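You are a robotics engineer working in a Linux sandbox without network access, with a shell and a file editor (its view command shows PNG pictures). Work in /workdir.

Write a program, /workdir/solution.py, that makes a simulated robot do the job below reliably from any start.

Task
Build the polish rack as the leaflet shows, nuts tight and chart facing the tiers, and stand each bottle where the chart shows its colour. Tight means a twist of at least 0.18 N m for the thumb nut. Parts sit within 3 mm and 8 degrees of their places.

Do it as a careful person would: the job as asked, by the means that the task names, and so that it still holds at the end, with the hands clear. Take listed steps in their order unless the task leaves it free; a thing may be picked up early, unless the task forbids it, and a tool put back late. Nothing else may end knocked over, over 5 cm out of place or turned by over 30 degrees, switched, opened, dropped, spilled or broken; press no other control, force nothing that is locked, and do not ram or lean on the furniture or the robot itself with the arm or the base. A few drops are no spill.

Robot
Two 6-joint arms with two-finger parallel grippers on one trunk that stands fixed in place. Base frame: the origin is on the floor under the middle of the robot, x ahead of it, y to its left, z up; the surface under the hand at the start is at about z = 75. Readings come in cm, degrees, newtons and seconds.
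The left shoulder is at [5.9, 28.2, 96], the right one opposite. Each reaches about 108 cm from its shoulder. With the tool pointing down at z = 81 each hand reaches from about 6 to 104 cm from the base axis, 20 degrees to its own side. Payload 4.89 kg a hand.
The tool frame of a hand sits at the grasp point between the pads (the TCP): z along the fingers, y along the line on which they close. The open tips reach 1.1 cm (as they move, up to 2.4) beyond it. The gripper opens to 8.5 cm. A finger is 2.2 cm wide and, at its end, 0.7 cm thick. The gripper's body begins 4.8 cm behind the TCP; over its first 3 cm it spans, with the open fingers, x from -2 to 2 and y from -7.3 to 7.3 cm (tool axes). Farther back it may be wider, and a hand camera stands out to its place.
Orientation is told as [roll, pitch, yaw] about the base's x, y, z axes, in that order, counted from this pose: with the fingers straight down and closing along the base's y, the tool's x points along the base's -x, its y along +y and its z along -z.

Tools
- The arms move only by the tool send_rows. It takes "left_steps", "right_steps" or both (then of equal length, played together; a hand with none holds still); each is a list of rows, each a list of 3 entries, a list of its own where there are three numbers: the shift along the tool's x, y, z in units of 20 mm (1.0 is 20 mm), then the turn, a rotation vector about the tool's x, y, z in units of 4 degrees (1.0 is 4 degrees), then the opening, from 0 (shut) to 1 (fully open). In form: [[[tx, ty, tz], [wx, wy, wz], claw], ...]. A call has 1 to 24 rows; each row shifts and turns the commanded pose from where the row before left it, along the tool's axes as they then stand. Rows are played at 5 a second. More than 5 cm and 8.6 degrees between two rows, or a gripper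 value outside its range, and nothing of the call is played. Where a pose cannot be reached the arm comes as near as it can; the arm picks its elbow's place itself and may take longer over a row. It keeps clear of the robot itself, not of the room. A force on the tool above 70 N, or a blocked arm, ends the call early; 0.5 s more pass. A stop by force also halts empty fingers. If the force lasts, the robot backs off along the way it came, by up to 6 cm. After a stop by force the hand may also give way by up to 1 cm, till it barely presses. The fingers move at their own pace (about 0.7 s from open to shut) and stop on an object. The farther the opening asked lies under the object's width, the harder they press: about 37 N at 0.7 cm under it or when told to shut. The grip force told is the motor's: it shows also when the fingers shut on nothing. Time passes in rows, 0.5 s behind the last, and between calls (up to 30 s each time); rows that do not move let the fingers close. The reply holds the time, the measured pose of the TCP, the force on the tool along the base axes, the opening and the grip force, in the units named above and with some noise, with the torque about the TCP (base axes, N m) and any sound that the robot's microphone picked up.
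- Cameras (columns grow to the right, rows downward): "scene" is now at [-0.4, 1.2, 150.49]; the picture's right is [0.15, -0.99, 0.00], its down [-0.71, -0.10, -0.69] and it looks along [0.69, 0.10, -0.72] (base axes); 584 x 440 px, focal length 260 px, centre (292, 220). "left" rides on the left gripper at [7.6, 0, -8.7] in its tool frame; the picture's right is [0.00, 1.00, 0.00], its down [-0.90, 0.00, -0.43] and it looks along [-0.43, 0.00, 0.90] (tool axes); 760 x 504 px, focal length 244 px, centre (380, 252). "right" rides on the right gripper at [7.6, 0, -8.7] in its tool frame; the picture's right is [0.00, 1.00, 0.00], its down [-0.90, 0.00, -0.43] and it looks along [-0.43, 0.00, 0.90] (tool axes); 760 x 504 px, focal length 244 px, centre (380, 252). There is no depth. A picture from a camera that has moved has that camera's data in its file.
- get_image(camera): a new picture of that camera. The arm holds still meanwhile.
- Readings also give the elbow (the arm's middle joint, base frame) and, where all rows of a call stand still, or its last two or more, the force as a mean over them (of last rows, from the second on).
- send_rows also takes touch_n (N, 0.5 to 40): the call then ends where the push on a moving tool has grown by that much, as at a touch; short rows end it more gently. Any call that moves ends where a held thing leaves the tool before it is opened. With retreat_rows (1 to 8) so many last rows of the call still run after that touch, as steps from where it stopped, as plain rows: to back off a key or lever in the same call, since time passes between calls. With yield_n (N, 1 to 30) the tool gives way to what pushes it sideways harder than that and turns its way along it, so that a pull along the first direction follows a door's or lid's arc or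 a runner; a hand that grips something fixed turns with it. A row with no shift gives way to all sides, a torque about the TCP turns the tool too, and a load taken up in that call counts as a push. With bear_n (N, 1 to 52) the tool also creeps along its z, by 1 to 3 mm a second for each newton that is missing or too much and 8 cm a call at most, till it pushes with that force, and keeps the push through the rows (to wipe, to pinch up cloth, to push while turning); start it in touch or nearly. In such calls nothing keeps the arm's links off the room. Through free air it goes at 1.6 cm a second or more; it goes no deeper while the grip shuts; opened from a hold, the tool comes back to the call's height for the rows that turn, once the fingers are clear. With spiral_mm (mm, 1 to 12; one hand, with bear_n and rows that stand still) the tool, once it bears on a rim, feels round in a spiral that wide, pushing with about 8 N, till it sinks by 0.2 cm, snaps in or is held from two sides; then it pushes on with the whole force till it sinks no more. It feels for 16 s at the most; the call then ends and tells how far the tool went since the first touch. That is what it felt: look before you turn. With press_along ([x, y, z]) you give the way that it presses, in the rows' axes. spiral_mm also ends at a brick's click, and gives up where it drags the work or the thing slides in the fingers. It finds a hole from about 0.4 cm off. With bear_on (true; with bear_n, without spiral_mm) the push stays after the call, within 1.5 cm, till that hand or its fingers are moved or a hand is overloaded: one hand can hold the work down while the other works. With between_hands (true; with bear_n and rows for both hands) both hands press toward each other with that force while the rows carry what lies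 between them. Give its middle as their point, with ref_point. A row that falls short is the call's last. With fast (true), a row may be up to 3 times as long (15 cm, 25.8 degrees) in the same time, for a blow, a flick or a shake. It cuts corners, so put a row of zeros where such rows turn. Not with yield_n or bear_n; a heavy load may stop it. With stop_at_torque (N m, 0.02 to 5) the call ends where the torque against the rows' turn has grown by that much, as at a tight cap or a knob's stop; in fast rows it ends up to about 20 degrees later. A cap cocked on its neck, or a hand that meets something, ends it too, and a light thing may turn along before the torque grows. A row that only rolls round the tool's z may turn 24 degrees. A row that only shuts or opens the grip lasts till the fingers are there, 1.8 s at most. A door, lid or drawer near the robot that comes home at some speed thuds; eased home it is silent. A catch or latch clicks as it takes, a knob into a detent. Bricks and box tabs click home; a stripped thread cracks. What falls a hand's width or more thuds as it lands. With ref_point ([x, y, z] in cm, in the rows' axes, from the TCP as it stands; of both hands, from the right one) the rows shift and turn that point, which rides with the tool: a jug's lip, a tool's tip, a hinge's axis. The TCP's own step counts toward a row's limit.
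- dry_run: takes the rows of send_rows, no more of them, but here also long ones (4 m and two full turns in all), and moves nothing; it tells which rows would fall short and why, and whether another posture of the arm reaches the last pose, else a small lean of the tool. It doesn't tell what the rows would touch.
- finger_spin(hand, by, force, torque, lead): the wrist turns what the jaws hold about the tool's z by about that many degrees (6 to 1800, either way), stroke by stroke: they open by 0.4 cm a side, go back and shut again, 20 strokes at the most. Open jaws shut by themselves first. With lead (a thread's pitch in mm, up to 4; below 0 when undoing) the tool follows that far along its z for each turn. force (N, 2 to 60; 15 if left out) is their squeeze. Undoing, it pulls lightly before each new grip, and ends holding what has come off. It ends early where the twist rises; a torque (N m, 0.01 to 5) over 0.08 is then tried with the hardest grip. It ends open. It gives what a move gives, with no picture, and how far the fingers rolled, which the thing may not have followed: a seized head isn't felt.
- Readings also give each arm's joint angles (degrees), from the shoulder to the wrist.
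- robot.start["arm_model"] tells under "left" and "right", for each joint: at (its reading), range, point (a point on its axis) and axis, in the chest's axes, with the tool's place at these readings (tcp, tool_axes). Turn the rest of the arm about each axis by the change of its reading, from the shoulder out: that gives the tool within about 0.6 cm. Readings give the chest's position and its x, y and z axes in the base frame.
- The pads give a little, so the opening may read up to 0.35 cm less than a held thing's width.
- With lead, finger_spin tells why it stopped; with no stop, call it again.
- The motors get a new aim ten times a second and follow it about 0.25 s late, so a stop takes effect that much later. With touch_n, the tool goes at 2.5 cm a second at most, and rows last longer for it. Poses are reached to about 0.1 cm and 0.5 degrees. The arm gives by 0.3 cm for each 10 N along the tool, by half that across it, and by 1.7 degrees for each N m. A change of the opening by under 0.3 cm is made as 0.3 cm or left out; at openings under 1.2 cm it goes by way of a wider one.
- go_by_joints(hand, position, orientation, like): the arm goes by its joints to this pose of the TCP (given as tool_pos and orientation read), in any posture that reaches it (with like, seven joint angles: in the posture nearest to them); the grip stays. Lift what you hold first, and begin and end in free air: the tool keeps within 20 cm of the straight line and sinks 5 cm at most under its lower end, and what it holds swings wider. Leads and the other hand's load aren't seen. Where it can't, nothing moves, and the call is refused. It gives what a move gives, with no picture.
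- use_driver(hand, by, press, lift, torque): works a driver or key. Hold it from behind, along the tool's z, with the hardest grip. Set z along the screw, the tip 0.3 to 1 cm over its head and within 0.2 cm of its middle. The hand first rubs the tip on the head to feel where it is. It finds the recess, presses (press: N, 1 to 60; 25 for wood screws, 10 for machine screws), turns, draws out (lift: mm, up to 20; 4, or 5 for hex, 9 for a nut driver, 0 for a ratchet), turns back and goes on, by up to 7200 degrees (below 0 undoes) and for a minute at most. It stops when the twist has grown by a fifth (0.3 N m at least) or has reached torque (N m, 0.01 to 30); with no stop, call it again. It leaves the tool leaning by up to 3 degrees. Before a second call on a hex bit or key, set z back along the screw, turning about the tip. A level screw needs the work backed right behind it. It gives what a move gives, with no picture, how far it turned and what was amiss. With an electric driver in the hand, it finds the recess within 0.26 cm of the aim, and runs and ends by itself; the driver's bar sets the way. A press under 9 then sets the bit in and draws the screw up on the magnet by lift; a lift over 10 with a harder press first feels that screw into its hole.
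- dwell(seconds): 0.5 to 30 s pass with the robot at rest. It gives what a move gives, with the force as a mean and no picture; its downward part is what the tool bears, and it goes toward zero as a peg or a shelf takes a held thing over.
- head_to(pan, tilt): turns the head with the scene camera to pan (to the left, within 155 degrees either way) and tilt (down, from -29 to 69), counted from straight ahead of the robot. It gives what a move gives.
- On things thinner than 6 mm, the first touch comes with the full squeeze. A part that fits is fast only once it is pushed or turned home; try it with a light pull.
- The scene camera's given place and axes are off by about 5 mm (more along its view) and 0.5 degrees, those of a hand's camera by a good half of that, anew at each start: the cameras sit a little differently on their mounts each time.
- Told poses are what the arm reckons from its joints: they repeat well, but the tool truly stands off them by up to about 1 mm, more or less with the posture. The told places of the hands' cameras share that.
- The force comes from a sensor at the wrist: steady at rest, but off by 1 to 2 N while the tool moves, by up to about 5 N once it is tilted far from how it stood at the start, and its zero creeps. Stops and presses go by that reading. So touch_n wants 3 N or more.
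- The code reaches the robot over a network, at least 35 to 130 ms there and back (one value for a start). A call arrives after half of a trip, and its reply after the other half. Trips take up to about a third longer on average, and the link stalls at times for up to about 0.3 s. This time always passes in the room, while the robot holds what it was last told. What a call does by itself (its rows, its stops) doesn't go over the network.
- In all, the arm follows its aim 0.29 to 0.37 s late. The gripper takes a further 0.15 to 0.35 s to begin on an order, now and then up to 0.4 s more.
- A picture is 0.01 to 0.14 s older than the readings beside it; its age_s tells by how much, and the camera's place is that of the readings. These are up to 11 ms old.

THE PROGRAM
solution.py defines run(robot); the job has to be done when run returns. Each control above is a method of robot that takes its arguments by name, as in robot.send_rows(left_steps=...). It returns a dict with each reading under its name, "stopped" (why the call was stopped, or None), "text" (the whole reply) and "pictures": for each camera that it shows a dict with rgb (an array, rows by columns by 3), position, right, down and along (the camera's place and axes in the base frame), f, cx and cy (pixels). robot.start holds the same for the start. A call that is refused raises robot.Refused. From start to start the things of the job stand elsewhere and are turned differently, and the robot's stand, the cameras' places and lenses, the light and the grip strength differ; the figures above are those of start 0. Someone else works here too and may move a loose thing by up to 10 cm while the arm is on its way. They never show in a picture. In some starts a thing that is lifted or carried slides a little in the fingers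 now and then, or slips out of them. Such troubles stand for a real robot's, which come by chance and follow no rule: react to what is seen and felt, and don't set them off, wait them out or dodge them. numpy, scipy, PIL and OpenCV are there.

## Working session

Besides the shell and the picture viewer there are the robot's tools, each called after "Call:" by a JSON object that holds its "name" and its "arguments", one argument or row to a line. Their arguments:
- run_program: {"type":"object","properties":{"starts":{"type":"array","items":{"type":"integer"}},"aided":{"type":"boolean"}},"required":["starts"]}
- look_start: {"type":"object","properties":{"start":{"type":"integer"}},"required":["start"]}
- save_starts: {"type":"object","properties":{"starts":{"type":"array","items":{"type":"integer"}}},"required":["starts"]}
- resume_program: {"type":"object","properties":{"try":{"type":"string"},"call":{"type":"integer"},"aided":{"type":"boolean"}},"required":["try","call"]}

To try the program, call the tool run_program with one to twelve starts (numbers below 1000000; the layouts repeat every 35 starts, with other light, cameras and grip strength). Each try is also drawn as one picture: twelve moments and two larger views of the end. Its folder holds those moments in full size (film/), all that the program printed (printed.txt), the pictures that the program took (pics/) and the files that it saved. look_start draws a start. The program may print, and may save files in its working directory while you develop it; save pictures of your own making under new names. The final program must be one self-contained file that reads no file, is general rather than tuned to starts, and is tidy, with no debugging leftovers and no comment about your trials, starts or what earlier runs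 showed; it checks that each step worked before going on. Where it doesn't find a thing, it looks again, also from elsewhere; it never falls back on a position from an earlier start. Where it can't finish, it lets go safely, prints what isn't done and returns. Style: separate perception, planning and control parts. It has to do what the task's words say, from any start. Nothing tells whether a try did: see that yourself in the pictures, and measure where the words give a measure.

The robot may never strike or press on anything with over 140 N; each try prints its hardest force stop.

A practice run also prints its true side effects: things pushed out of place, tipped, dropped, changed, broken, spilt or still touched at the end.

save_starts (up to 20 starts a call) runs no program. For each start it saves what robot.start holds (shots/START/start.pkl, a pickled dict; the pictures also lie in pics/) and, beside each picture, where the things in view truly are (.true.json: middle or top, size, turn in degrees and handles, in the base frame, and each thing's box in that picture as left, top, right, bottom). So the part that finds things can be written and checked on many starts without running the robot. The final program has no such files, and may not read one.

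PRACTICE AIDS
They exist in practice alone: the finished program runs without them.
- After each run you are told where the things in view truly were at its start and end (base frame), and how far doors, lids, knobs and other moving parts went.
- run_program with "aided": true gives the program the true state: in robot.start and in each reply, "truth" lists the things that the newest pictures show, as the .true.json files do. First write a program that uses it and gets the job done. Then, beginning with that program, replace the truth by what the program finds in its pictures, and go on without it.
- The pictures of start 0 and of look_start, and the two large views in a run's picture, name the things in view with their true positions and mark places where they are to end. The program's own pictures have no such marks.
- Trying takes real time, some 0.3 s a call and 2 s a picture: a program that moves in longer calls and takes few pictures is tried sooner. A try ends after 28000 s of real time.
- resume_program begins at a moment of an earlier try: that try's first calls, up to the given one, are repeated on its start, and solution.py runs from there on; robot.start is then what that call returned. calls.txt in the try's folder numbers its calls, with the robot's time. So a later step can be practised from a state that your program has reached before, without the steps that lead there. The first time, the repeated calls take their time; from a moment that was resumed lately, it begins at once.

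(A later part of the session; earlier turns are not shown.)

```bash
cd /workdir; sed -n 1,300p dev/p4_find.py
```

```text
# =============================================================================
# Perception: finding the parts
# =============================================================================

class Area:
    """A grid of places on the table; rows run along x and columns along y."""

    def __init__(self, centre, half_x, half_y, step=0.25):
        self.centre, self.half, self.step = np.array(centre[:2], float), np.array([half_x, half_y], float), step
        self.xs, self.ys = (middle + step * np.arange(-int(half / step), int(half / step) + 1)
                            for middle, half in zip(self.centre, self.half))

    def points(self, z):
        return np.stack(np.broadcast_arrays(self.xs[:, None], self.ys[None, :], z), axis=-1).astype(np.float32)

    def grown(self, margin):
        return Area(self.centre, *(self.half + margin), self.step)


def material_shares(views, points, groups):
    """For each group of materials, the share of the views that show one of them at each point."""
    member = np.array([[name in group for group in groups] for name in MATERIALS], np.float32)
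    total, weight = 0.0, 0.5
    for view in views:
        pixels, depth = view.project(points)
        shown = (view.sample(pixels, view.open, cv2.INTER_NEAREST) > 0) & (depth > 3)
        nearness = shown * np.minimum(1600 / ((points - view.eye) ** 2).sum(axis=-1), 1).astype(np.float32)
        total = total + member[view.sample(pixels, view.materials, cv2.INTER_NEAREST)] * nearness[..., None]
        weight = weight + nearness
    return np.moveaxis(total / weight[..., None], -1, 0)


def edge_field(views, area, z):
    """How strongly the views agree on an edge at each place of a level plane.

    The layers are the brightness slope (2), the direction of level edges as a
    double angle (2), and the evidence of an upright edge (1).
    """
    points = area.points(z)
    total, weight = np.zeros((*points.shape[:2], 5), np.float32), np.full(points.shape[:2], 0.5, np.float32)
    for view in views:
        pixels, depth = view.project(points)
        flat = cv2.GaussianBlur(view.sample(pixels, view.log_rgb), None, 0.8)
        along_x, along_y = (cv2.Sobel(flat, -1, *order, scale=1 / 8) for order in ((0, 1), (1, 0)))
        xx, yy, xy = ((first * second).mean(axis=2) for first, second in
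                      ((along_x, along_x), (along_y, along_y), (along_x, along_y)))
        energy = xx + yy + 0.02 ** 2
        cosine, sine = (xx - yy) / energy, 2 * xy / energy
        offset = points - view.eye.astype(np.float32)
        squared = (offset ** 2).sum(axis=2)
        upright = -((offset[..., 0] ** 2 - offset[..., 1] ** 2) * cosine + 2 * offset[..., 0] * offset[..., 1] * sine)
        layers = [along_x.mean(axis=2) / np.sqrt(energy), along_y.mean(axis=2) / np.sqrt(energy), cosine, sine,
                  upright / (squared - 0.97 * offset[..., 2] ** 2)]
        shown = cv2.erode(view.sample(pixels, view.open, cv2.INTER_NEAREST), np.ones((5, 5))) * (depth > 3)
        sharpness = shown * np.minimum(view.focal * np.abs(offset[..., 2]) / squared / 5, 1) ** 2
        total += np.stack(layers, axis=-1) * sharpness[..., None]
        weight += sharpness
    return cv2.GaussianBlur(total / weight[..., None], None, 1.0)


def edge_template(shape, rest):
    """The edges of a resting part that show from above: places, normals in the plane, and their kind."""
    item, eye = Item(shape, rest), 1000 * Z + 0.1 * X
    own_eye = transform(inverse(rest), eye)
    edges = np.concatenate([shape.edges, *(lathe_outline(*lathe, own_eye) for lathe in shape.lathes)])
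    points, vectors = transform(rest, edges[:, 0]), edges[:, 1:6] @ rest[:3, :3].T
    upright = np.abs(vectors[:, 0, 2]) > 0.95
    on_top = (vectors[:, 2, 2] > 0.9) | (vectors[:, 4, 2] > 0.9) | ~vectors[:, 2].any(axis=1)
    level = (np.abs(vectors[:, 0, 2]) < 0.2) & on_top & ~hidden_by(item, eye, points + 0.1 * Z, -0.03)
    upright &= np.abs(points[:, 2] % 1.5 - 0.75) < 0.2
    points[upright, 2] = points[upright, 2] // 1.5 * 1.5 + 0.75
    normals = unit(np.cross(Z, vectors[:, 0]))
    normals *= np.where((normals * vectors[:, 1]).sum(axis=1) < 0, -1, 1)[:, None]
    signed = (edges[:, 6, 0] > 0) & (vectors[:, 2, 2] > 0.9)
    keep = level | upright
    return points[keep], normals[keep], signed[keep], upright[keep]


def likely_poses(shape, rest, views, area, count, yaws):
    """The places and turns of a resting part at which most of its edges meet edges in the views."""
    points, normals, signed, upright = edge_template(shape, rest)
    reach = int(np.linalg.norm(points[:, :2], axis=1).max() / area.step) + 2
    wide = area.grown(reach * area.step + 1e-6)
    levels = np.round(points[:, 2] / 0.3) * 0.3
    fields = {z: [np.ascontiguousarray(layer) for layer in np.moveaxis(edge_field(views, wide, z), -1, 0)]
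              for z in set(levels)}
    inside = transform(rest, shape.core)
    inside[:, 2] = inside[:, 2].round(1)
    fills = {z: material_shares(views, wide.points(z), [shape.materials])[0] for z in set(inside[:, 2])}
    rows, columns = len(area.xs), len(area.ys)
    best, best_yaw = np.full((rows, columns), -1e9, np.float32), np.zeros((rows, columns))
    for yaw in yaws:
        cells = np.round(transform(turn(Z, yaw), points)[:, :2] / area.step).astype(int) + reach
        angles = np.arctan2(normals[:, 1], normals[:, 0]) + np.radians(yaw)
        factors = np.column_stack([signed * np.cos(angles), signed * np.sin(angles),
                                   ~signed * np.cos(2 * angles), ~signed * np.sin(2 * angles), np.zeros(len(angles))])
        factors[upright] = 0, 0, 0, 0, 2
        score = np.zeros((rows, columns), np.float32)
        for (row, column), z, weights in zip(cells, levels, factors):
            for layer in np.flatnonzero(np.abs(weights) > 0.1):
                cv2.scaleAdd(fields[z][layer][row:row + rows, column:column + columns], weights[layer], score, score)
        cells = np.round(transform(turn(Z, yaw), inside)[:, :2] / area.step).astype(int) + reach
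        fill = sum(fills[z][row:row + rows, column:column + columns] for (row, column), z in zip(cells, inside[:, 2]))
        score *= (fill / len(inside)) ** 2
        best_yaw[score > best] = yaw
        best = np.maximum(best, score)
    peaks = np.argwhere(best == ndimage.maximum_filter(best, size=int(2.5 / area.step)))
    peaks = sorted(peaks, key=lambda peak: -best[tuple(peak)])[:count]
    return [(best[row, column] / len(points), level_pose((area.xs[row], area.ys[column], 0), best_yaw[row, column]) @ rest)
            for row, column in peaks]


def balance_colours(views, area):
    """Sets each camera's tone of the table from what its views show in the area."""
    points = area.points(TABLE_Z)[::4, ::4].reshape(-1, 3)
    for mount in {view.mount for view in views}:
        samples = [view.sample(view.project(points)[0], view.log_rgb)[view.shows(points)]
                   for view in views if view.mount is mount]
        mount.table_tone = np.median(tone_of(np.concatenate(samples)), axis=0)


@functools.cache
def bottle_probes():
    """Points inside a bottle and points around it, about its middle, with their weights."""
    def shell(gap):
        return np.concatenate([ring_points(np.interp(z, *np.transpose(BOTTLE_PROFILE)) + gap, z, 6)
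                               for z in (0.5, 1.7, 2.9, 4.6, 5.6, 6.7)])
    inner = shell(-0.45)
    outer = np.concatenate([shell(0.8), ring_points(0.7, -0.9, 4), ring_points(0.5, BOTTLE_HEIGHT + 0.9, 4)])
    weights = np.r_[np.full(len(inner), 1 / len(inner)), np.full(len(outer), -1 / len(outer))]
    return np.concatenate([inner, outer]) - Z * BOTTLE_HEIGHT / 2, weights


def bottle_in_votes(votes, corner, step, seed):
    """The bottle pose near the seed that holds most of a colour's votes, and how well it does so."""
    probes, weights = bottle_probes()
    turns = [np.eye(4)] + [turn(heading(yaw), tilt) for tilt in (35, 55, 75, 92) for yaw in range(0, 360, 20)]
    poses = np.array([shift(*(seed + offset)) @ turned
                      for offset in itertools.product((-1.2, 0, 1.2), repeat=3) for turned in turns])
    for size in (0.6, 0.6, 0.4, 0.3, 0.2, 0.2, 0.1, 0.1):
        cells = (poses[:, :3, :3] @ probes.T + poses[:, :3, 3:] - corner[:, None]) / step
        scores = ndimage.map_coordinates(votes, cells.swapaxes(0, 1), order=1) @ weights
        best = poses[scores.argmax()]
        poses = np.array([best @ pose_from_step(size * np.array([*change, 0]) * (1, 1, 1, 0.3, 0.3, 0))
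                          for change in itertools.product((-1, 0, 1), repeat=5)])
    return scores.max(), best @ shift(z=-BOTTLE_HEIGHT / 2)


def likely_bottles(colours, views, area):
    """For each colour, the bottle poses that fit its patches in the views best."""
    step = 0.6
    coarse = Area(area.centre, *area.half, step)
    points = np.stack([coarse.points(z) for z in TABLE_Z + step * np.arange(0.5, 32)], axis=2)
    for shares in material_shares(views, points, [[colour] for colour in colours]):
        votes = shares ** 2
        blobs = ndimage.gaussian_filter(votes, 1.5, mode="constant") - ndimage.uniform_filter(votes, (11, 11, 3))
        peaks = np.argwhere((blobs == ndimage.maximum_filter(blobs, size=7)) & (blobs > 0.04))
        peaks = sorted(peaks, key=lambda peak: -blobs[tuple(peak)])[:8]
        found = [bottle_in_votes(votes, points[0, 0, 0], step, points[tuple(peak)]) for peak in peaks]
        yield sorted(found, key=lambda entry: -entry[0])[:4]


def nearest_views(item, views, count=5):
    core = transform(item.pose, item.shape.core)
    showing = [view for view in views if view.shows(core).mean() > 0.4]
    return sorted(showing, key=lambda view: np.linalg.norm(view.eye - item.middle))[:count]


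def material_match(item, views, blockers):
    """The share of the item's core that shows its material; None where too little of it is in view."""
    core = transform(item.pose, item.shape.core)
    wanted = [MATERIALS.index(name) for name in item.materials]
    matches = []
    for view in views:
        seen = view.shows(core)
        for other in blockers:
            if other is not item and other.shape not in FIXTURES:
                seen &= ~hidden_by(other, view.eye, core, 0.1)
        matches.extend(np.isin(view.sample(view.project(core[seen])[0], view.materials, cv2.INTER_NEAREST), wanted))
    return float(np.mean(matches)) if len(matches) >= len(core) / 2 else None


def lowest_z(item):
    return item.points[:, 2].min()


def upright_frame(item):
    """The frame, in the item's axes, that has the directions of the base frame."""
    return inverse(item.pose) @ shift(*item.middle)


def resting_heights(item, known):
    """The heights of the surfaces on which the item could be resting."""
    heights = [TABLE_Z, TRAY_Z] + [HOLDER_Z - TONGUE_DEPTH] * (item.shape is SIDE)
    return heights + [other.place[2] for other in known if other.shape is BASE and gap_to(other, item.points) < 0.8]


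def refine(item, views, blockers):
    """Fits a roughly placed item; it is taken to lie flat on a surface unless the views say otherwise."""
    views, blockers = nearest_views(item, views), [other for other in blockers if other is not item]
    free = Item(item.shape, item.pose)
    if item.shape is not BOTTLE:
        fit([free], views, [freedom_about(upright_frame(item), LEVEL)], (8, 6, 4, 3), blockers)
    fit([free], views, [FREE], (6, 4, 3, 3, 2, 2), blockers)
    item.pose, item.support = free.pose, free.support
    axes = [Z] if item.shape is BOTTLE else [X, Y, Z, -X, -Y, -Z]
    up = max((free.pose[:3, :3] @ axis for axis in axes), key=lambda direction: direction[2])
    lean = angle_between(up, Z)
    if lean > (20 if item.shape is NUT else 10):
        return
    level = Item(item.shape, shift(*free.middle) @ turn(np.cross(up, Z), lean) @ shift(*-free.middle) @ free.pose)
    rises = [z - lowest_z(level) for z in resting_heights(level, blockers) if abs(z - lowest_z(level)) < 0.75]
    trials = [Item(item.shape, raised(level.pose, rise)) for rise in rises] or [level]
    for trial in trials:
        fit([trial], views, [freedom_about(upright_frame(trial), FLAT if rises else LEVEL)], FINE, blockers)
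    best = max(trials, key=lambda trial: trial.support)
    if best.support > free.support - 0.1:
        item.pose, item.support = best.pose, best.support


def overlaps(item, others):
    solid = [other for other in others if other is not item and other.shape not in (HOLDER, LEAFLET)]
    return clearance(transform(item.pose, item.shape.core), solid) < 0


def credit(item, views, known):
    """How sure it is, from 0 to 1, that the item is where it has been fitted."""
    if lowest_z(item) < TABLE_Z - 0.7 or overlaps(item, known):
        return 0.0
    if lowest_z(item) > TRAY_Z + 1.2 and clearance(item.points, [other for other in known if other is not item]) > 0.8:
        return 0.0
    return item.support * (material_match(item, nearest_views(item, views), known) or 0.0)


def sighting(item, view, known):
    """How well, from 0 to 1, one view shows the item just where it is thought to be; None if it is out of view."""
    match = material_match(item, [view], known)
    if match is None or len(visible_edges(view, item, known)[0]) < 20:
        return None
    trial = Item(item.shape, item.pose)
    fit([trial], [view], [freedom(0.1, 0.1, 0.1, 1, 1, 1)], FINE, [other for other in known if other is not item])
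    return trial.support * match * (np.linalg.norm(trial.middle - item.middle) < 0.5)


HALF_TURN, FULL_TURN = np.arange(0, 180, 3), np.arange(0, 360, 4)
RESTS = {
    BASE: [(shift(z=TABLE_Z + BASE_HEIGHT), HALF_TURN)],
    SIDE: [(shift(z=HOLDER_Z), FULL_TURN)],
    TIER: [(shift(z=z), HALF_TURN) for z in (TRAY_Z, TABLE_Z)],
    CHART: [(shift(z=z), HALF_TURN) for z in (TRAY_Z, TABLE_Z)],
    NUT: [(shift(z=z), [0]) for z in (TRAY_Z, TABLE_Z)],
}
END_OVER_END = shift(z=BOTTLE_HEIGHT - 1) @ turn(X, 180)
LEAST_CREDIT = 0.25


def find_parts(shape, rests, count, views, area, known):
    """Up to so many parts of a shape in the area, other than the known ones."""
    guesses = [guess for rest, yaws in rests for guess in likely_poses(shape, rest, views, area, count + 5, yaws)]
    guesses = [(score, Item(shape, pose)) for score, pose in sorted(guesses, key=lambda guess: -guess[0])]
    guesses = [(score, item) for score, item in guesses if score > 0 and not overlaps(item, known)][:2 * count + 3]
    for _, item in guesses:
        refine(item, views, known)
        if shape is CHART:
            face_print(item, views, known)
    found = []
    for _ in range(count):
        rated = [(score, credit(item, views, [*known, *found]), item) for score, item in guesses if item not in found]
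        rated = [(np.sqrt(score) * sureness, item) for score, sureness, item in rated if sureness >= LEAST_CREDIT]
        if rated:
            found.append(max(rated, key=lambda entry: entry[0])[1])
    return found


def find_bottles(colours, views, area, known):
    """The bottles of these colours that stand, lean or lie in the area."""
    rivals = [[Item(BOTTLE, pose, colour) for _, pose in poses]
              for colour, poses in zip(colours, likely_bottles(colours, views, area))]
    found = []
    for candidates in filter(None, rivals):
        others = [*known, *(rival[0] for rival in rivals if rival and rival is not candidates)]
        candidates += [Item(BOTTLE, candidates[0].pose @ END_OVER_END, candidates[0].colour)]
        for item in candidates:
            item.pose = raised(item.pose, max(0, TABLE_Z - lowest_z(item)))
            refine(item, views, others)
        credits = [credit(item, views, others) for item in candidates]
        candidates.insert(0, candidates[int(np.argmax(credits))])
        if max(credits) >= LEAST_CREDIT:
            found.append(candidates[0])
    return found


def warmth_map(views, area):
    """How much warmer in tone than the table most views show each place at the height of the trays."""
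    points, layers = area.points(TRAY_Z), []
    for view in views:
        tones = tone_of(view.sample(view.project(points)[0], view.log_rgb)) - view.mount.table_tone
        hidden = ~view.shows(points) | (np.linalg.norm(points - view.eye, axis=-1) > 55)
        layers.append(np.ma.array(tones[..., 0] - tones[..., 1], mask=hidden))
    return np.ma.median(np.ma.array(layers), axis=0).filled(np.nan)
```

```bash
cd /workdir; sed -n 300,561p dev/p4_find.py
```

```text
    return np.ma.median(np.ma.array(layers), axis=0).filled(np.nan)


def find_tray(load, views):
    """The tray under those of the items that stand at its height; None if there is none."""
    marks = [item.middle for item in load if abs(lowest_z(item) - TRAY_Z) < 0.3]
    if not marks:
        return None
    area, reach, leeway = Area(np.mean(marks, axis=0), 30, 30, step=0.3), 62, 38
    warmth = warmth_map(views, area)
    evidence = np.select([np.abs(warmth) < 0.05, (warmth > 0.07) & (warmth < 0.3)], [-1, 1]).astype(np.float32)
    first = len(area.xs) // 2 - leeway
    best_score, best = 0.3 * 4 * np.prod(TRAY_HALF) / area.step ** 2, None
    for yaw in range(0, 180, 2):
        corners = transform(turn(Z, yaw), rectangle(*TRAY_HALF, 0))[:, 1::-1] / area.step + reach
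        outline = cv2.fillConvexPoly(np.zeros((2 * reach + 1,) * 2, np.float32), corners.round().astype(np.int32), 1)
        scores = cv2.filter2D(evidence, -1, outline)[first:-first, first:-first]
        if scores.max() > best_score:
            row, column = np.add(np.unravel_index(scores.argmax(), scores.shape), first)
            best_score, best = scores.max(), Item(TRAY, level_pose((area.xs[row], area.ys[column], TRAY_Z), yaw))
    return best


def holders_of(sides):
    """The holders in which these sides stand."""
    return [Item(HOLDER, side.pose) for side in sides if abs(side.place[2] - HOLDER_Z) < 0.3 and tilt_of(side.pose) < 8]


def dot_votes(chart, views, blockers):
    """For each dot of the chart (rows from the bottom, columns from the left), how many pixels show each paint."""
    votes = np.zeros((len(DOT_HEIGHTS), len(DOT_YS), len(MATERIALS)))
    for view in views:
        if (unit(view.eye - chart.middle) @ chart.pose[:3, 0]) > -0.3:
            continue
        for (row, z), (column, y) in itertools.product(enumerate(DOT_HEIGHTS), enumerate(DOT_YS)):
            points = transform(chart.pose, (-PANEL_HALF[0], y, z) + ring_points(0.35, 0, 8)[:, ::-1])
            seen = view.shows(points)
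            for other in blockers:
                if other is not chart:
                    seen &= ~hidden_by(other, view.eye, points, 0.2)
            np.add.at(votes[row, column], view.sample(view.project(points[seen])[0], view.materials, cv2.INTER_NEAREST), 1)
    return votes[..., :len(PAINTS)]


def face_print(chart, views, blockers):
    """Turns the chart's pose round if its print shows on the other face."""
    turned = Item(CHART, chart.pose @ turn(Z, 180))
    if dot_votes(turned, views, blockers).sum() > dot_votes(chart, views, blockers).sum():
        chart.pose = turned.pose
        refine(chart, views, blockers)


def read_chart(chart, views, blockers):
    """The chart's colours in rows from the bottom and columns from the left; None unless all are plain to see."""
    votes = dot_votes(chart, views, blockers).reshape(len(PAINTS), -1)
    dots, paints = linear_sum_assignment(votes, maximize=True)
    if (votes[dots, paints] < np.maximum(6, 0.5 * votes.sum(axis=1))).any():
        return None
    return np.array(list(PAINTS))[paints].reshape(len(DOT_HEIGHTS), -1).tolist()


def textured_points(views):
    """Places of picture features that are found in two views."""
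    sift = cv2.SIFT_create(3000, contrastThreshold=0.02)
    features = [(view, *sift.detectAndCompute(view.rgb.mean(axis=2).astype(np.uint8), view.open)) for view in views]
    points = [np.zeros((0, 3))]
    for (first, spots, looks), (second, other_spots, other_looks) in itertools.combinations(features, 2):
        if min(len(spots), len(other_spots)) < 2:
            continue
        pairs = [best for best, next_best in cv2.BFMatcher().knnMatch(looks, other_looks, k=2)
                 if best.distance < 0.85 * next_best.distance]
        rays = first.rays(np.reshape([spots[pair.queryIdx].pt for pair in pairs], (-1, 2)))
        other_rays = second.rays(np.reshape([other_spots[pair.trainIdx].pt for pair in pairs], (-1, 2)))
        normals, baseline = np.cross(rays, other_rays), second.eye - first.eye
        spread = (normals ** 2).sum(axis=1) + 1e-9
        ranges = (np.cross(baseline, other_rays) * normals).sum(axis=1) / spread
        meet = (np.abs(unit(normals) @ baseline) < 0.4) & (spread > 0.03) & (ranges > 5) & (ranges < 70)
        points.append(first.eye + ranges[meet, None] * rays[meet])
    return np.concatenate(points)


def find_leaflet(views):
    """The leaflet as the leaning plane that holds most picture features; None if there is no such plane."""
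    points = textured_points(views)
    points = points[(points[:, 2] > TABLE_Z + 2) & (points[:, 2] < TABLE_Z + 35)]
    if len(points) < 40:
        return None
    groups = []
    for yaw, lean in itertools.product(range(-60, 61, 3), range(15, 46, 3)):
        depths = points @ (turn(Z, yaw) @ turn(Y, lean))[:3, 0]
        near = np.abs(depths[:, None] - depths[None, ::5]) < 0.6
        groups.append(near[:, near.sum(axis=0).argmax()])
    points = points[max(groups, key=np.sum)]
    if len(points) < 40:
        return None
    middle = points.mean(axis=0)
    normal = np.linalg.svd(points - middle, full_matrices=False)[2][2]
    pose = pose_along(middle, Z - normal * normal[2], normal * np.sign(normal[0]))
    across = np.percentile(transform(inverse(pose), points)[:, 1], (3, 97)).mean()
    return Item(LEAFLET, pose @ shift(0, across, (TABLE_Z - middle[2]) / pose[2, 2]))


def calibrate(mount, views, base, parts):
    """Finds how a camera sits on its mount, from its views of the base, which lies on the table, and of other parts."""
    views = [view for view in views if view.mount is mount]
    flat = level_pose((*base.place[:2], TABLE_Z + BASE_HEIGHT), yaw_of(base.pose))
    sightings = []
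    for view in nearest_views(base, views, len(views)):
        seen = Item(BASE, flat)
        fit([seen], [view], [FLAT], (12, *COARSE_TO_FINE))
        if seen.support > 0.7:
            sightings.append((view, view.project(transform(seen.pose, BASE.core))[0]))

    def base_pose(steps):
        return flat @ level_pose((steps[6], steps[7], 0), steps[8])

    def misses(steps):
        mount.error = pose_from_step(steps[:6])
        core = transform(base_pose(steps), BASE.core)
        return np.concatenate([np.sqrt(MOUNT_FREEDOM) @ steps[:6] / 4, steps[6:] / 4,
                               *((view.project(core)[0] - pixels).ravel() for view, pixels in sightings)])

    steps = least_squares(misses, np.zeros(9), loss="soft_l1").x
    mount.error = pose_from_step(steps[:6])
    marks = [Item(BASE, base_pose(steps)), *(Item(part.shape, part.pose) for part in parts)]
    fit(marks, views, [FLAT] + [freedom(1, 1, 1, 2, 2, 3)] * len(parts), (5, *FINE), mount=mount)


def fit_held(item, view, known):
    """Fits a part that lies between the pads; it may have slid along them or swung about their closing line."""
    pads = inverse(item.pose) @ view.tool @ shift(z=1.2)
    others = [other for other in known if other is not item]
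    firm = Item(item.shape, item.pose)
    if item.shape is BOTTLE:
        trials = [Item(BOTTLE, item.pose @ shift(z=-sag)) for sag in (0, 0.6, 1.2)]
        for trial in trials:
            fit([trial], [view], [freedom(0.001, 0.001, 0.3, 0.01, 0.01, 0.01)], blockers=others)
        best = max(trials, key=lambda trial: trial.support + 0.06 * (trial is trials[0]))
        item.pose, item.support = best.pose if distance(best.pose, item.pose) > 0.25 else item.pose, best.support
        return
    fit([firm], [view], [freedom_about(pads, freedom(0.1, 0.05, 0.01, 0.1, 0.1, 0.2))], blockers=others)
    trials = [Item(item.shape, item.pose)]
    if firm.support < 0.7:
        trials = [Item(item.shape, raised(item.pose @ pads @ turn(Y, swing) @ inverse(pads), -sag))
                  for sag, swing in itertools.product((0, 0.6, 1.2), (0, -7, 7, -15, 15))]
    for trial in trials:
        fit([trial], [view], [freedom_about(pads, freedom(0.4, 0.05, 0.4, 0.1, 4, 0.2))], blockers=others)
    loose = max(trials, key=lambda trial: trial.support)
    best = loose if loose.support > firm.support + 0.06 else firm
    item.pose, item.support = best.pose, best.support


@functools.cache
def rack_shape(parts):
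    """One shape for the parts, each given with its place in the base's axes."""
    rack = Shape("rack", ("wood", "brass", "white", "glare"))
    rack.core = np.concatenate([shape.core + place for shape, place in parts])
    for shape, place in parts:
        edges = shape.edges.copy()
        edges[:, 0] += place
        rack.edges = np.concatenate([rack.edges, edges])
        rack.boxes += [(low + place, high + place) for low, high in shape.boxes]
        rack.lathes += [(centre + np.multiply(place, (1, 1, 0)), profile + (place[2], 0)) for centre, profile in shape.lathes]
    return rack


class Scene:
    """What is known of the things on the table."""

    PART_COUNTS = {TIER: 3, CHART: 1, SIDE: 2, NUT: 2}

    def __init__(self):
        self.items = []

    def of_shape(self, shape):
        return [item for item in self.items if item.shape is shape]

    def loose(self, shape, colour=""):
        return [item for item in self.of_shape(shape) if item.seat is None and item.colour == colour]

    def without(self, *left_out):
        return [item for item in self.items if item not in left_out]

    @property
    def base(self):
        return self.of_shape(BASE)[0]

    @property
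    def built(self):
        return [item for item in self.items if item.seat is not None]

    @property
    def frame(self):
        """The built parts that make up the rack's outline."""
        return [item for item in self.built if item.shape not in (NUT, BOTTLE)]

    @property
    def lacking_colours(self):
        return [colour for colour in PAINTS if colour not in [item.colour for item in self.items]]

    def lacking(self, shape):
        return len(self.lacking_colours) if shape is BOTTLE else self.PART_COUNTS[shape] - len(self.of_shape(shape))

    def find_lacking(self, views, area, shapes=(TIER, CHART, SIDE, BOTTLE, NUT)):
        """Looks in the area for what is not known yet; returns whether nothing of these shapes lacks any more."""
        for shape in filter(self.lacking, shapes):
            if shape is BOTTLE:
                self.items += find_bottles(self.lacking_colours, views, area, self.items)
            else:
                self.items += find_parts(shape, RESTS[shape], self.lacking(shape), views, area, self.items)
        return not any(map(self.lacking, shapes))

    def confirm(self, item, views):
        """Fits the item near where it was; returns whether the views, and above all the last one, show it there."""
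        refine(item, views, self.items)
        last = sighting(item, views[-1], self.items)
        return credit(item, views, self.items) >= LEAST_CREDIT and (last is None or last >= LEAST_CREDIT)

    def unseen(self, views, built=False):
        """The parts, loose or built in, that the views ought to show in their places but do not."""
        missed = []
        for item in self.items:
            if item.shape not in (BASE, *FIXTURES) and (item.seat is not None) == built:
                near = [view for view in views if np.linalg.norm(view.eye - item.middle) < 45]
                ratings = [rating for view in near if (rating := sighting(item, view, self.items)) is not None]
                if ratings and max(ratings) < 0.2:
                    missed.append(item)
        return missed

    def forget_unseen(self, views):
        self.items = self.without(*self.unseen(views))

    def on_base(self):
        """The loose bottles that lie on the base or reach over it."""
        return [item for item in self.of_shape(BOTTLE) if item.seat is None
                and (np.abs(transform(inverse(self.base.pose), item.points)[:, :2]) < np.subtract(BASE_HALF, 0.3)).all(axis=1).any()]

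    def rack(self):
        return Item(rack_shape(tuple((item.shape, tuple(place_of(item.seat))) for item in self.frame)), self.base.pose)

    def put_rack(self, pose):
        for item in self.built:
            item.pose = pose @ item.seat

    def track_rack(self, views):
        """Fits the rack near where it was; returns whether it is there."""
        rack = self.rack()
        fit([rack], views, [freedom(z=0.1, roll=0.02, pitch=0.02)], blockers=self.without(*self.frame))
        if rack.support > 0.5:
            self.put_rack(rack.pose)
        return rack.support > 0.5

    def find_rack(self, views, area):
        """Looks for the rack anywhere in the area; returns whether it is found."""
        shape, yaws = self.rack().shape, HALF_TURN - 90 + yaw_of(self.base.pose)
        rests = [(shift(z=TABLE_Z + BASE_HEIGHT), yaws if len(self.frame) == 1 else FULL_TURN)]
        for rack in find_parts(shape, rests, 1, views, area, []):
            self.put_rack(rack.pose)
            return True
        return False
```

```bash
cd /workdir; cat dev/p5_planning.py
```

```text
# =============================================================================
# Planning
# =============================================================================

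class Kinematics:
    """One arm's chain of joints, as the robot describes it."""

    def __init__(self, model, chest):
        self.moving = [index for index, (low, high) in enumerate(model["range"]) if high > low]
        self.rest = np.array(model["at"])[self.moving]
        self.limits = np.array(model["range"])[self.moving]
        self.points = transform(chest, np.array(model["point"])[self.moving])
        self.axes = unit(np.array(model["axis"])[self.moving] @ chest[:3, :3].T)
        self.tool = chest @ pose_from_axes(model["tcp"], *model["tool_axes"])

    def chain(self, joints):
        """The joints' points and axes, and the tool's pose."""
        turns = Rotation.from_rotvec(self.axes * np.radians(joints - self.rest)[:, None]).as_matrix()
        moved, points, axes = np.eye(4), [], []
        for point, axis, rotation in zip(self.points, self.axes, turns):
            points.append(transform(moved, point))
            axes.append(moved[:3, :3] @ axis)
            link = shift(*(point - rotation @ point))
            link[:3, :3] = rotation
            moved = moved @ link
        return np.array(points), np.array(axes), moved @ self.tool

    def solve(self, pose, joints):
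        """The joint angles near the given ones that reach the pose; None where there are none."""
        for _ in range(25):
            points, axes, tool = self.chain(joints)
            error = (step_between(tool, pose).reshape(2, 3) @ tool[:3, :3].T * [[1], [30]]).ravel()
            if np.abs(error).max() < 0.1:
                inside = (joints > self.limits[:, 0] + 3) & (joints < self.limits[:, 1] - 3)
                return joints if inside.all() else None
            jacobian = np.vstack([np.cross(axes, place_of(tool) - points).T, 30 * axes.T])
            step = np.degrees(np.linalg.solve(jacobian.T @ jacobian + np.eye(6), jacobian.T @ error))
            joints = joints + step / max(1, np.abs(step).max() / 25)
        return None

    def wrist_points(self, joints):
        """Points along the middle of the wrist and of the forearm's end."""
        points, axes, tool = self.chain(joints)
        first, second = points[3], points[4]
        third = transform(tool, (0, 0, (second - place_of(tool)) @ tool[:3, 2]))
        forearm = first + 0.4 * (points[2] - first)
        return np.concatenate([np.linspace(start, end, 4) for start, end in
                               ((forearm, first), (first, second), (second, third))])


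WRIST_RADIUS = 6.0
CARRY_Z = TRAY_Z + BOTTLE_HEIGHT + 2


def swept_points(poses, opening, load=None):
    """The points of a hand, and of its load, at these poses."""
    points = hand_points(round(opening, 1))
    if load is not None:
        points = np.concatenate([points, load])
    return np.concatenate([transform(pose, points) for pose in poses])


def hand_clearance(poses, opening, obstacles, load=None):
    """The least gap to the obstacles and the table for a hand, with the points of its load, at these poses."""
    swept = swept_points(poses, opening, load)
    return min(clearance(swept, obstacles), swept[:, 2].min() - TABLE_Z)


def lifted_clear(pose, opening, obstacles, load=None, gap=1.2):
    """The pose, raised as far as it takes to keep the gap to the obstacles."""
    while hand_clearance([pose], opening, obstacles, load) < gap:
        pose = raised(pose, 1.0)
    return pose


def tool_pose(position, yaw, lean=(0, 0, 0)):
    """A hand that points down, is turned by yaw and then leant by a rotation vector in radians."""
    return pose_from_step(np.r_[position, lean]) @ turn(Z, yaw) @ POINTING_DOWN


def yaw_and_lean(pose):
    back = -pose[:3, 2]
    lean = unit(np.cross(Z, back)) * np.radians(angle_between(Z, back))
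    return yaw_of(pose_from_step(np.r_[0, 0, 0, -lean]) @ pose @ POINTING_DOWN), lean


def line_between(start, end, long_way=False, spacing=4.0, turning=7.5):
    """The poses along a straight move, without the start."""
    (first_yaw, first_lean), (last_yaw, last_lean) = yaw_and_lean(start), yaw_and_lean(end)
    swing = wrapped(last_yaw - first_yaw)
    if long_way:
        swing -= 360 * np.sign(swing)
    degrees = np.hypot(swing, np.degrees(np.linalg.norm(last_lean - first_lean)))
    count = int(max(1, np.ceil(distance(start, end) / spacing), np.ceil(degrees / turning)))
    return [tool_pose(place_of(start) + share * (place_of(end) - place_of(start)), first_yaw + share * swing,
                      first_lean + share * (last_lean - first_lean)) for share in np.arange(1, count + 1) / count]


def joints_after(kinematics, joints, path, obstacles=()):
    """The joint angles at the path's end; None if the arm cannot follow it or its wrist would touch something."""
    for pose in [*path[3::4], path[-1]]:
        joints = kinematics.solve(pose, joints)
        if joints is None:
            return None
        wrist = kinematics.wrist_points(joints)
        if min(clearance(wrist, obstacles, WRIST_RADIUS + 1), wrist[:, 2].min() - TABLE_Z) < WRIST_RADIUS:
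            return None
    return joints


def joints_at(kinematics, joints, start, goal, obstacles):
    """The joint angles at the goal, if the arm can turn there one way round or the other and stand there; else None."""
    for long_way in (False, True):
        end = joints_after(kinematics, joints, line_between(start, goal, long_way))
        if end is not None:
            return joints_after(kinematics, end, [goal], obstacles)
    return None


@dataclass
class Route:
    """A way up, the rest of the way, and the joint angles at its end."""
    up: list
    onward: list
    joints: np.ndarray


def plan_hop(kinematics, joints, start, goal, opening, obstacles, load):
    """The lowest route up, across and down that keeps clear of the obstacles; None if there is none."""
    short = np.linalg.norm((place_of(goal) - place_of(start))[:2]) < 10 and turn_between(start, goal) < 30
    at_ends = min(2.0, *(hand_clearance([pose], opening, obstacles, load) - 0.2 for pose in (start, goal)))
    lower, higher = sorted((start[2, 3], goal[2, 3]))
    for height in (lower, *np.arange(lower + 3, higher, 3), *np.arange(higher, higher + 30, 2.0)):
        margin = 2.5 if not short else at_ends if height == lower else max(at_ends, 1.0)
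        over_start, over_goal = (raised(pose, max(0.0, height - pose[2, 3])) for pose in (start, goal))
        up = [*line_between(start, over_start), over_start] if distance(start, over_start) > 0.01 else []
        down = [over_goal, *line_between(over_goal, goal)] if distance(goal, over_goal) > 0.01 else []
        for long_way in (False,) if short else (False, True):
            swept = swept_points(line_between(over_start, over_goal, long_way, spacing=1.5, turning=6.0), opening, load)
            if swept[:, 2].min() < (TABLE_Z + margin if short else CARRY_Z) or clearance(swept, obstacles) < margin:
                break
            onward = line_between(over_start, over_goal, long_way, spacing=3.0 if short else 4.0) + down
            end = joints_after(kinematics, joints, up + onward, obstacles)
            if end is not None:
                return Route(up, onward, end)
            if joints_after(kinematics, joints, [start, *up]) is None:
                return None
    return None


def plan_route(kinematics, joints, start, goal, opening, obstacles, load=None):
    """A clear route; near the end of the arm's reach it may lead by gates nearer to the shoulder. None if there is none."""
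    def gates(pose):
        ways = unit((kinematics.points[0] - place_of(pose)) * (1, 1, 0)), -X
        poses = [shift(*9 * way) @ pose for way in ways]
        return [[]] + [[gate] for gate in poses if hand_clearance([gate], opening, obstacles, load) > 0.5]

    for leaving, arriving in sorted(itertools.product(gates(start), gates(goal)), key=lambda pair: len(sum(pair, []))):
        route = None
        for first, second in itertools.pairwise([start, *leaving, *arriving, goal]):
            hop = plan_hop(kinematics, route.joints if route else joints, first, second, opening, obstacles, load)
            route = hop if None in (hop, route) else Route(route.up, [*route.onward, first, *hop.up, *hop.onward], hop.joints)
            if route is None:
                break
        else:
            return route
    return None


@dataclass(frozen=True, eq=False)
class Grasp:
    """The tool's pose in a part's axes, the part's width there, and the opening with which the hand comes."""
    tool: np.ndarray
    width: float
    opening: float
    cost: float


def grasp_at(tips, turned, width, opening, cost=0.0):
    """A grasp with the finger tips at a point; the hand comes from above and closes along y before it is turned."""
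    return Grasp(shift(*tips) @ turned @ shift(z=tip_reach(width)) @ POINTING_DOWN, width, opening, cost)


def bottle_grasps():
    """Grasps on the cap or the body, along the bottle or aslant; a lean below zero is toward the camera."""
    leans = {-12: 0.0, 0: 0.05, 12: 0.2, -25: 0.3, 25: 0.4, -45: 0.6, -60: 0.8, 45: 0.9, 60: 1.0, -75: 1.2, 75: 1.3,
             -90: 1.6}
    for lean, cost in leans.items():
        sine, cosine = np.sin(np.radians(abs(lean))), np.cos(np.radians(lean))
        for lowest, radius, beyond, spare, extra in ((4.4, CAP_RADIUS, 0.85, 1.5, 0.0), (4.4, CAP_RADIUS, 0.6, 0.8, 0.6),
                                                     (1.8, BOTTLE_RADIUS, 0.85, 1.0, 1.0)):
            aside = (beyond - 1.1 * cosine) * -np.sign(lean) * (abs(lean) > 30)
            yield grasp_at((aside, 0, lowest + 1.1 * sine), turn(Y, lean), 2 * radius, 2 * radius + spare, cost + extra)


GRASPS = {
    SIDE: [grasp_at((2.0, 0, 5.2), turn(Z, yaw), SIDE_THICKNESS, 3.2, cost) for yaw, cost in ((0, 0.0), (180, 0.6))],
    TIER: [grasp_at((0, y, 0.45), turn(Z, 90), 2 * TIER_HALF[0], opening, cost)
           for y, opening, cost in ((0, 5.8, 0.0), (0, 5.0, 0.5), (4, 5.4, 1.0), (-4, 5.4, 1.0))],
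    CHART: [grasp_at((0, -2 * np.sin(np.radians(lean)), 6.2 + abs(lean) / 50), turn(X, -lean) @ turn(Z, yaw),
                     2 * PANEL_HALF[0], 2.6, abs(lean) / 25)
            for lean in (0, 20, -20, 35, -35) for yaw in (90, -90)],
    NUT: [grasp_at((0, 0, 0.7), np.eye(4), 2.65, opening, cost) for opening, cost in ((4.0, 0.0), (3.4, 0.5))],
    BOTTLE: list(bottle_grasps()),
}
SPINS = {SIDE: [0], CHART: [0], TIER: [0, 180], NUT: range(0, 360, 15), BOTTLE: range(0, 360, 15)}
NUT_SWING = 45
LIFT, HOVER = 2.5, 4.0


def like_poses(shape, pose):
    """The poses in which a part looks and fits the same; a fallen bottle's come with a level y axis first."""
    if shape is BOTTLE and tilt_of(pose) > 10:
        pose = pose_along(place_of(pose), pose[:3, 2], Z)
    return [pose @ turn(Z, spin) for spin in SPINS[shape]]


def stance_gap(tools, opening, obstacles):
    """The least gap to the obstacles for a hand that comes straight down to these poses; trays are merely not entered."""
    low = swept_points(tools, opening)
    over_floor = min(low[:, 2].min() - TABLE_Z, clearance(low, [item for item in obstacles if item.shape is TRAY]))
    if over_floor < 0.15:
        return over_floor - 0.15
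    swept = np.concatenate([low + rise * Z for rise in (0.0, 1.5, 4.0)])
    return clearance(swept, [item for item in obstacles if item.shape is not TRAY], enough=2.0)


@dataclass
class Stance:
    """A part's pose as the hand takes or places it, the cost of that, and the arm's joint angles just above."""
    pose: np.ndarray
    cost: float
    joints: np.ndarray


def best_stance(arm, poses, grasp, obstacles, least_gap, budget, swing=0):
    """The best of a part's poses for this grasp; None if none is within the budget."""
    rated = []
    for pose in poses:
        tool = pose @ grasp.tool
        yaw, lean = yaw_and_lean(tool)
        rated.append((0.8 * (lean @ lean) + abs(yaw) / 600 + 3 * abs(tool[2, 1]), pose))
    best = None
    for cost, pose in sorted(rated, key=lambda entry: entry[0]):
        if cost >= budget or angle_between((pose @ grasp.tool)[:3, 2], -Z) > 68:
            continue
        tools = [pose @ turn(Z, angle) @ grasp.tool for angle in np.linspace(-swing, swing, swing // 9 + 1)]
        gap = stance_gap(tools, grasp.opening, obstacles)
        cost += 3 * np.exp(-2 * gap)
        if gap < least_gap or cost >= budget:
            continue
        joints = joints_at(arm.kinematics, arm.joints, arm.aim, raised(tools[-1], HOVER + 1.5), obstacles)
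        if joints is not None and joints_after(arm.kinematics, joints, line_between(tools[-1], tools[0]), obstacles) is not None:
            best, budget = Stance(pose, cost, joints), cost - 0.05
    return best


@dataclass
class Transfer:
    """How a part is taken from one pose to another."""
    grasp: Grasp
    start: np.ndarray
    goal: np.ndarray


def plan_transfer(arm, item, goals, obstacles, least_gap, swing=0):
    """The best way for the arm to bring the item to one of the goals; None if there is none."""
    starts = like_poses(item.shape, item.pose)
    goals = [pose for goal in goals for pose in like_poses(item.shape, goal)]
    choices, budget = [], 14.0
    for grasp in sorted(GRASPS[item.shape], key=lambda grasp: grasp.cost):
        taking = best_stance(arm, starts, grasp, obstacles, least_gap, budget - grasp.cost)
        placing = taking and best_stance(arm, goals, grasp, obstacles, least_gap, budget - grasp.cost - taking.cost, swing)
        if placing:
            choices.append((grasp.cost + taking.cost + placing.cost, grasp, taking, placing))
            budget = min(budget, choices[-1][0] + 0.5)
    for _, grasp, taking, placing in sorted(choices, key=lambda choice: choice[0])[:3]:
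        lifted, hovering = raised(taking.pose, LIFT), raised(placing.pose @ turn(Z, swing), HOVER + 0.5)
        load = transform(inverse(grasp.tool), surface_points(item.shape))
        if plan_route(arm.kinematics, taking.joints, lifted @ grasp.tool, hovering @ grasp.tool, grasp.width, obstacles, load):
            return Transfer(grasp, taking.pose, placing.pose)
    return None


def free_spots(shape, tray, obstacles, count=4):
    """The poses on a tray in which a part stands farthest from other things."""
    solid = [item for item in obstacles if item.shape is not TRAY]
    points = surface_points(shape)[::3]
    spots = []
    for x, y in itertools.product(*(np.arange(2.5 - half, half - 2.4, 1.5) for half in TRAY_HALF)):
        for yaw in (0,) if shape in (NUT, BOTTLE) else (0, 90, 180, 270):
            on_tray = level_pose((x, y, 0), yaw)
            if (np.abs(transform(on_tray, points)[:, :2]) < np.add(TRAY_HALF, 1.5)).all():
                spots.append((clearance(transform(tray.pose @ on_tray, points), solid, enough=6.0), tray.pose @ on_tray))
    chosen = []
    for room, spot in sorted(spots, key=lambda entry: -entry[0] + 0.02 * distance(entry[1], shift())):
        if room > 1.2 and all(distance(spot, other) > 5 or turn_between(spot, other) > 45 for other in chosen):
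            chosen.append(spot)
    return chosen[:count if shape in (NUT, BOTTLE) else 2 * count]


def lookouts(centre, places, side="left"):
    """Hand poses for looking down from places (x, y, height, yaw) about a centre; mirrored for the right hand."""
    sign = 1 if side == "left" else -1
    return [tool_pose((centre[0] + x, centre[1] + sign * y, TABLE_Z + height), sign * yaw) for x, y, height, yaw in places]
```

```bash
cd /workdir; cat dev/p6_control.py
```

```text
# =============================================================================
# Control
# =============================================================================

class Setback(Exception):
    """A step did not come out as meant; it may be tried again."""


class Unfinished(Exception):
    """The job cannot go on."""


# Twists in N m. A weak grip slips on the nut before the wanted twist; then the least one has to be felt.
WANTED_TWIST, LEAST_TWIST = 0.27, 0.215


class Link:
    """The robot with its newest readings."""

    def __init__(self, robot):
        self.robot = robot
        self.readings = dict(robot.start)

    def call(self, name, **arguments):
        try:
            reply = getattr(self.robot, name)(**arguments)
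        except self.robot.Refused as refusal:
            raise Setback(f"the robot refused {name}: {refusal}") from refusal
        self.readings.update(reply)
        return reply


@dataclass
class Load:
    """A held part: its pose in the tool's axes, and the pose from which it was taken."""
    item: Item
    grasp: Grasp
    hold: np.ndarray
    origin: np.ndarray
    first_view: View


class Arm:
    """One arm with its gripper and camera."""

    MOST_ROWS = 24
    MOST_STROKES = 40
    SQUEEZE = 0.8

    def __init__(self, link, side):
        self.link, self.side = link, side
        chest = pose_from_axes(link.readings["chest position"], *link.readings["chest axes"])
        self.kinematics = Kinematics(link.readings["arm_model"][side], chest)
        self.mount = Mount()
        self.aim = self.pose
        self.asked_opening = min(self.opening, FULL_OPENING)
        self.load = None

    def reading(self, name):
        return np.array(self.link.readings[f"{self.side}_{name}"], float)

    @property
    def pose(self):
        pose = shift(*self.reading("tool_pos"))
        pose[:3, :3] = Rotation.from_euler("xyz", self.reading("orientation"), degrees=True).as_matrix()
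        return pose @ POINTING_DOWN

    @property
    def joints(self):
        return self.reading("joint angles")[self.kinematics.moving]

    @property
    def opening(self):
        return float(self.reading("gripper_width"))

    @property
    def twist(self):
        return float(self.reading("ft_torque")[2])

    @property
    def holds(self):
        return self.load is not None and -0.42 < self.opening - self.load.grasp.width < 1.5

    @property
    def load_points(self):
        return self.load and transform(self.load.hold, surface_points(self.load.item.shape))

    def look(self):
        return self.view_of(self.link.call("get_image", camera=self.side)["pictures"][self.side])

    def view_of(self, picture):
        return View(picture, self.mount, self.pose, self.opening)

    def follow(self, path, openings=None, **options):
        """Plays the path, with one opening or one for each pose; returns why it was stopped, or None."""
        openings = np.broadcast_to(self.asked_opening if openings is None else openings, len(path))
        for first in range(0, len(path), self.MOST_ROWS):
            part, asked = path[first:first + self.MOST_ROWS], openings[first:first + self.MOST_ROWS].clip(0, FULL_OPENING)
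            steps = [step_between(before, after) for before, after in zip([self.aim, *part], part)]
            rows = [[(step[:3] / 2).round(6).tolist(), (np.degrees(step[3:]) / 4).round(6).tolist(), float(share)]
                    for step, share in zip(steps, asked / FULL_OPENING)]
            stopped = self.link.call("send_rows", **{f"{self.side}_steps": rows}, **options)["stopped"]
            self.asked_opening = float(asked[-1])
            self.track_aim(part[-1], trusted=not stopped and "bear_n" not in options)
            if self.load:
                self.load.item.pose = self.pose @ self.load.hold
                if not self.holds:
                    raise Setback(f"the {self.load.item} has slipped out of the fingers")
            if stopped:
                return stopped
        return None

    def track_aim(self, expected, trusted):
        """Keeps track of the commanded pose, about which the measured one scatters."""
        near = distance(expected, self.pose) < 0.25 and turn_between(expected, self.pose) < 1.0
        share = 0.2 if trusted and near else 1.0
        self.aim = expected @ pose_from_step(share * step_between(expected, self.pose))

    def move(self, goal, spacing=4.0, **options):
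        return self.follow(line_between(self.aim, goal, spacing=spacing), **options)

    def rise(self, height, spacing=2.0):
        return self.move(raised(self.aim, height), spacing)

    def route_to(self, goal, obstacles, opening=None):
        obstacles = [item for item in obstacles if not self.load or item is not self.load.item]
        widest = min(max(self.opening, opening or 0), FULL_OPENING)
        if joints_at(self.kinematics, self.joints, self.aim, goal, obstacles) is None:
            return None
        return plan_route(self.kinematics, self.joints, self.aim, goal, widest, obstacles, self.load_points)

    def travel(self, goal, obstacles, opening=None):
        """Goes to the goal on a route that keeps clear of the obstacles."""
        route = self.route_to(goal, obstacles, opening)
        if route is None:
            raise Setback(f"the {self.side} hand has no clear way")
        openings = [self.asked_opening] * len(route.up) + [opening or self.asked_opening] * len(route.onward)
        stopped = self.follow(route.up + route.onward, openings)
        if stopped or distance(self.pose, goal) > 1.0 or turn_between(self.pose, goal) > 4:
            raise Setback(f"the {self.side} hand did not arrive: {stopped or 'it fell short'}")
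        if opening and abs(self.opening - opening) > 0.3:
            self.set_opening(opening)

    def set_opening(self, opening):
        self.follow([self.aim], opening)

    def press_down(self, force, rows, **options):
        self.follow([self.aim] * rows, bear_n=force, press_along=(-Z @ self.aim[:3, :3]).tolist(), **options)

    def take(self, item, grasp):
        """Goes straight down to the item, grips it and lifts it a little."""
        tool, above = item.pose @ grasp.tool, self.aim
        self.move(tool, spacing=1.0, touch_n=5)
        x, _, z, _, pitch, _ = step_between(tool, self.pose)
        if np.hypot(x, z) > 0.6:
            self.move(above, spacing=2.0)
            raise Setback(f"the fingers met something on their way to the {item}")
        self.set_opening(grasp.width - self.SQUEEZE)
        if not -0.42 < self.opening - grasp.width < 0.3:
            self.set_opening(grasp.opening)
            self.move(above, spacing=2.0)
            raise Setback(f"the fingers did not shut on the {item}")
        self.load = Load(item, grasp, inverse(grasp.tool @ pose_from_step([x, 0, z, 0, pitch, 0])), item.pose, self.look())
        self.rise(LIFT, spacing=0.7)

    def height_over(self, pose):
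        """How far the held part is above a pose."""
        return float(self.load.item.place[2] - pose[2, 3])

    def lower_to(self, pose, entry, beyond=0.15):
        """Brings the held part over the pose, to just above its entry, and lowers it till it touches."""
        tool = pose @ inverse(self.load.hold)
        self.move(raised(tool, entry + 0.6), spacing=1.0)
        self.move(raised(tool, -beyond), spacing=0.25, touch_n=4)

    def insert(self, seat, entry, push):
        """Lowers the held part into its seat and pushes it home; returns whether it went all the way."""
        self.lower_to(seat, entry)
        if self.height_over(seat) > 0.45:
            self.press_down(max(push, 8), 3, spiral_mm=3)
        if push:
            self.press_down(push, 6)
        return self.height_over(seat) < 0.3

    def let_go(self, rise=HOVER + 1.5):
        opening = max(self.load.grasp.opening, self.opening + 0.8)
        self.load = None
        self.set_opening(opening)
        self.rise(rise)

    def start_nut(self, seat):
        """Sets the held nut on its stud and turns it to and fro till it drops on; returns whether it did."""
        self.lower_to(seat @ turn(Z, NUT_SWING), NUT_ON_STUD, beyond=-0.3)
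        for direction in (-1, 1, -1):
            nut = self.aim @ self.load.hold
            self.follow([nut @ turn(Z, direction * angle) @ inverse(self.load.hold)
                         for angle in np.linspace(0, 2 * NUT_SWING, 13)[1:]], bear_n=4)
            if self.height_over(seat) < NUT_ON_STUD - 0.45:
                return True
        return False

    def regrip(self, pose, width, squeeze):
        """Opens the fingers, rolls to the pose and shuts them again."""
        swing = step_between(self.aim, pose)[5]
        count = int(abs(np.degrees(swing)) // 23) + 1
        path = [self.aim @ pose_from_step([0, 0, 0, 0, 0, swing * share]) for share in np.arange(count + 1) / count]
        self.follow([*path, *line_between(path[-1], pose), pose], [width + 0.8] * (len(path) + 1) + [width - squeeze])

    def screw_down(self, middle, width):
        """Turns a nut down stroke by stroke, swinging about the middle pose, and tightens it; returns the twist."""
        idle_twists, twists = [], []
        for _ in range(self.MOST_STROKES):
            start = middle @ turn(Z, -NUT_SWING)
            self.regrip(start, width, 0.4)
            if abs(self.opening - width) > 0.35:
                raise Setback("the nut is not between the fingers")
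            idle_twists.append(self.twist)
            stroke = [self.aim @ turn(Z, angle) @ shift(z=THREAD_PITCH * angle / 360)
                      for angle in np.linspace(0, 2 * NUT_SWING, 10)[1:]]
            if not self.follow(stroke, stop_at_torque=0.1):
                middle = middle @ shift(z=THREAD_PITCH * 2 * NUT_SWING / 360)
                continue
            self.regrip(start, width, width)
            twists.append(self.tighten(float(np.median(idle_twists))))
            if max(twists) >= WANTED_TWIST or max(twists) >= LEAST_TWIST and len(twists) > 1:
                return max(twists)
        raise Setback("the nut does not come tight")

    def tighten(self, idle_twist):
        """Turns the gripped nut on in small steps till it is tight or the swing is used up; returns the most twist felt."""
        twists, turned = [0.0], 0.0
        while max(twists) < WANTED_TWIST and turned < 2 * NUT_SWING - 6:
            step = 3.0 if twists[-1] > 0.08 else 5.0
            turned += step
            self.follow([self.aim @ turn(Z, step)] * 2)
            twists.append(self.twist - idle_twist)
        return max(twists)
```

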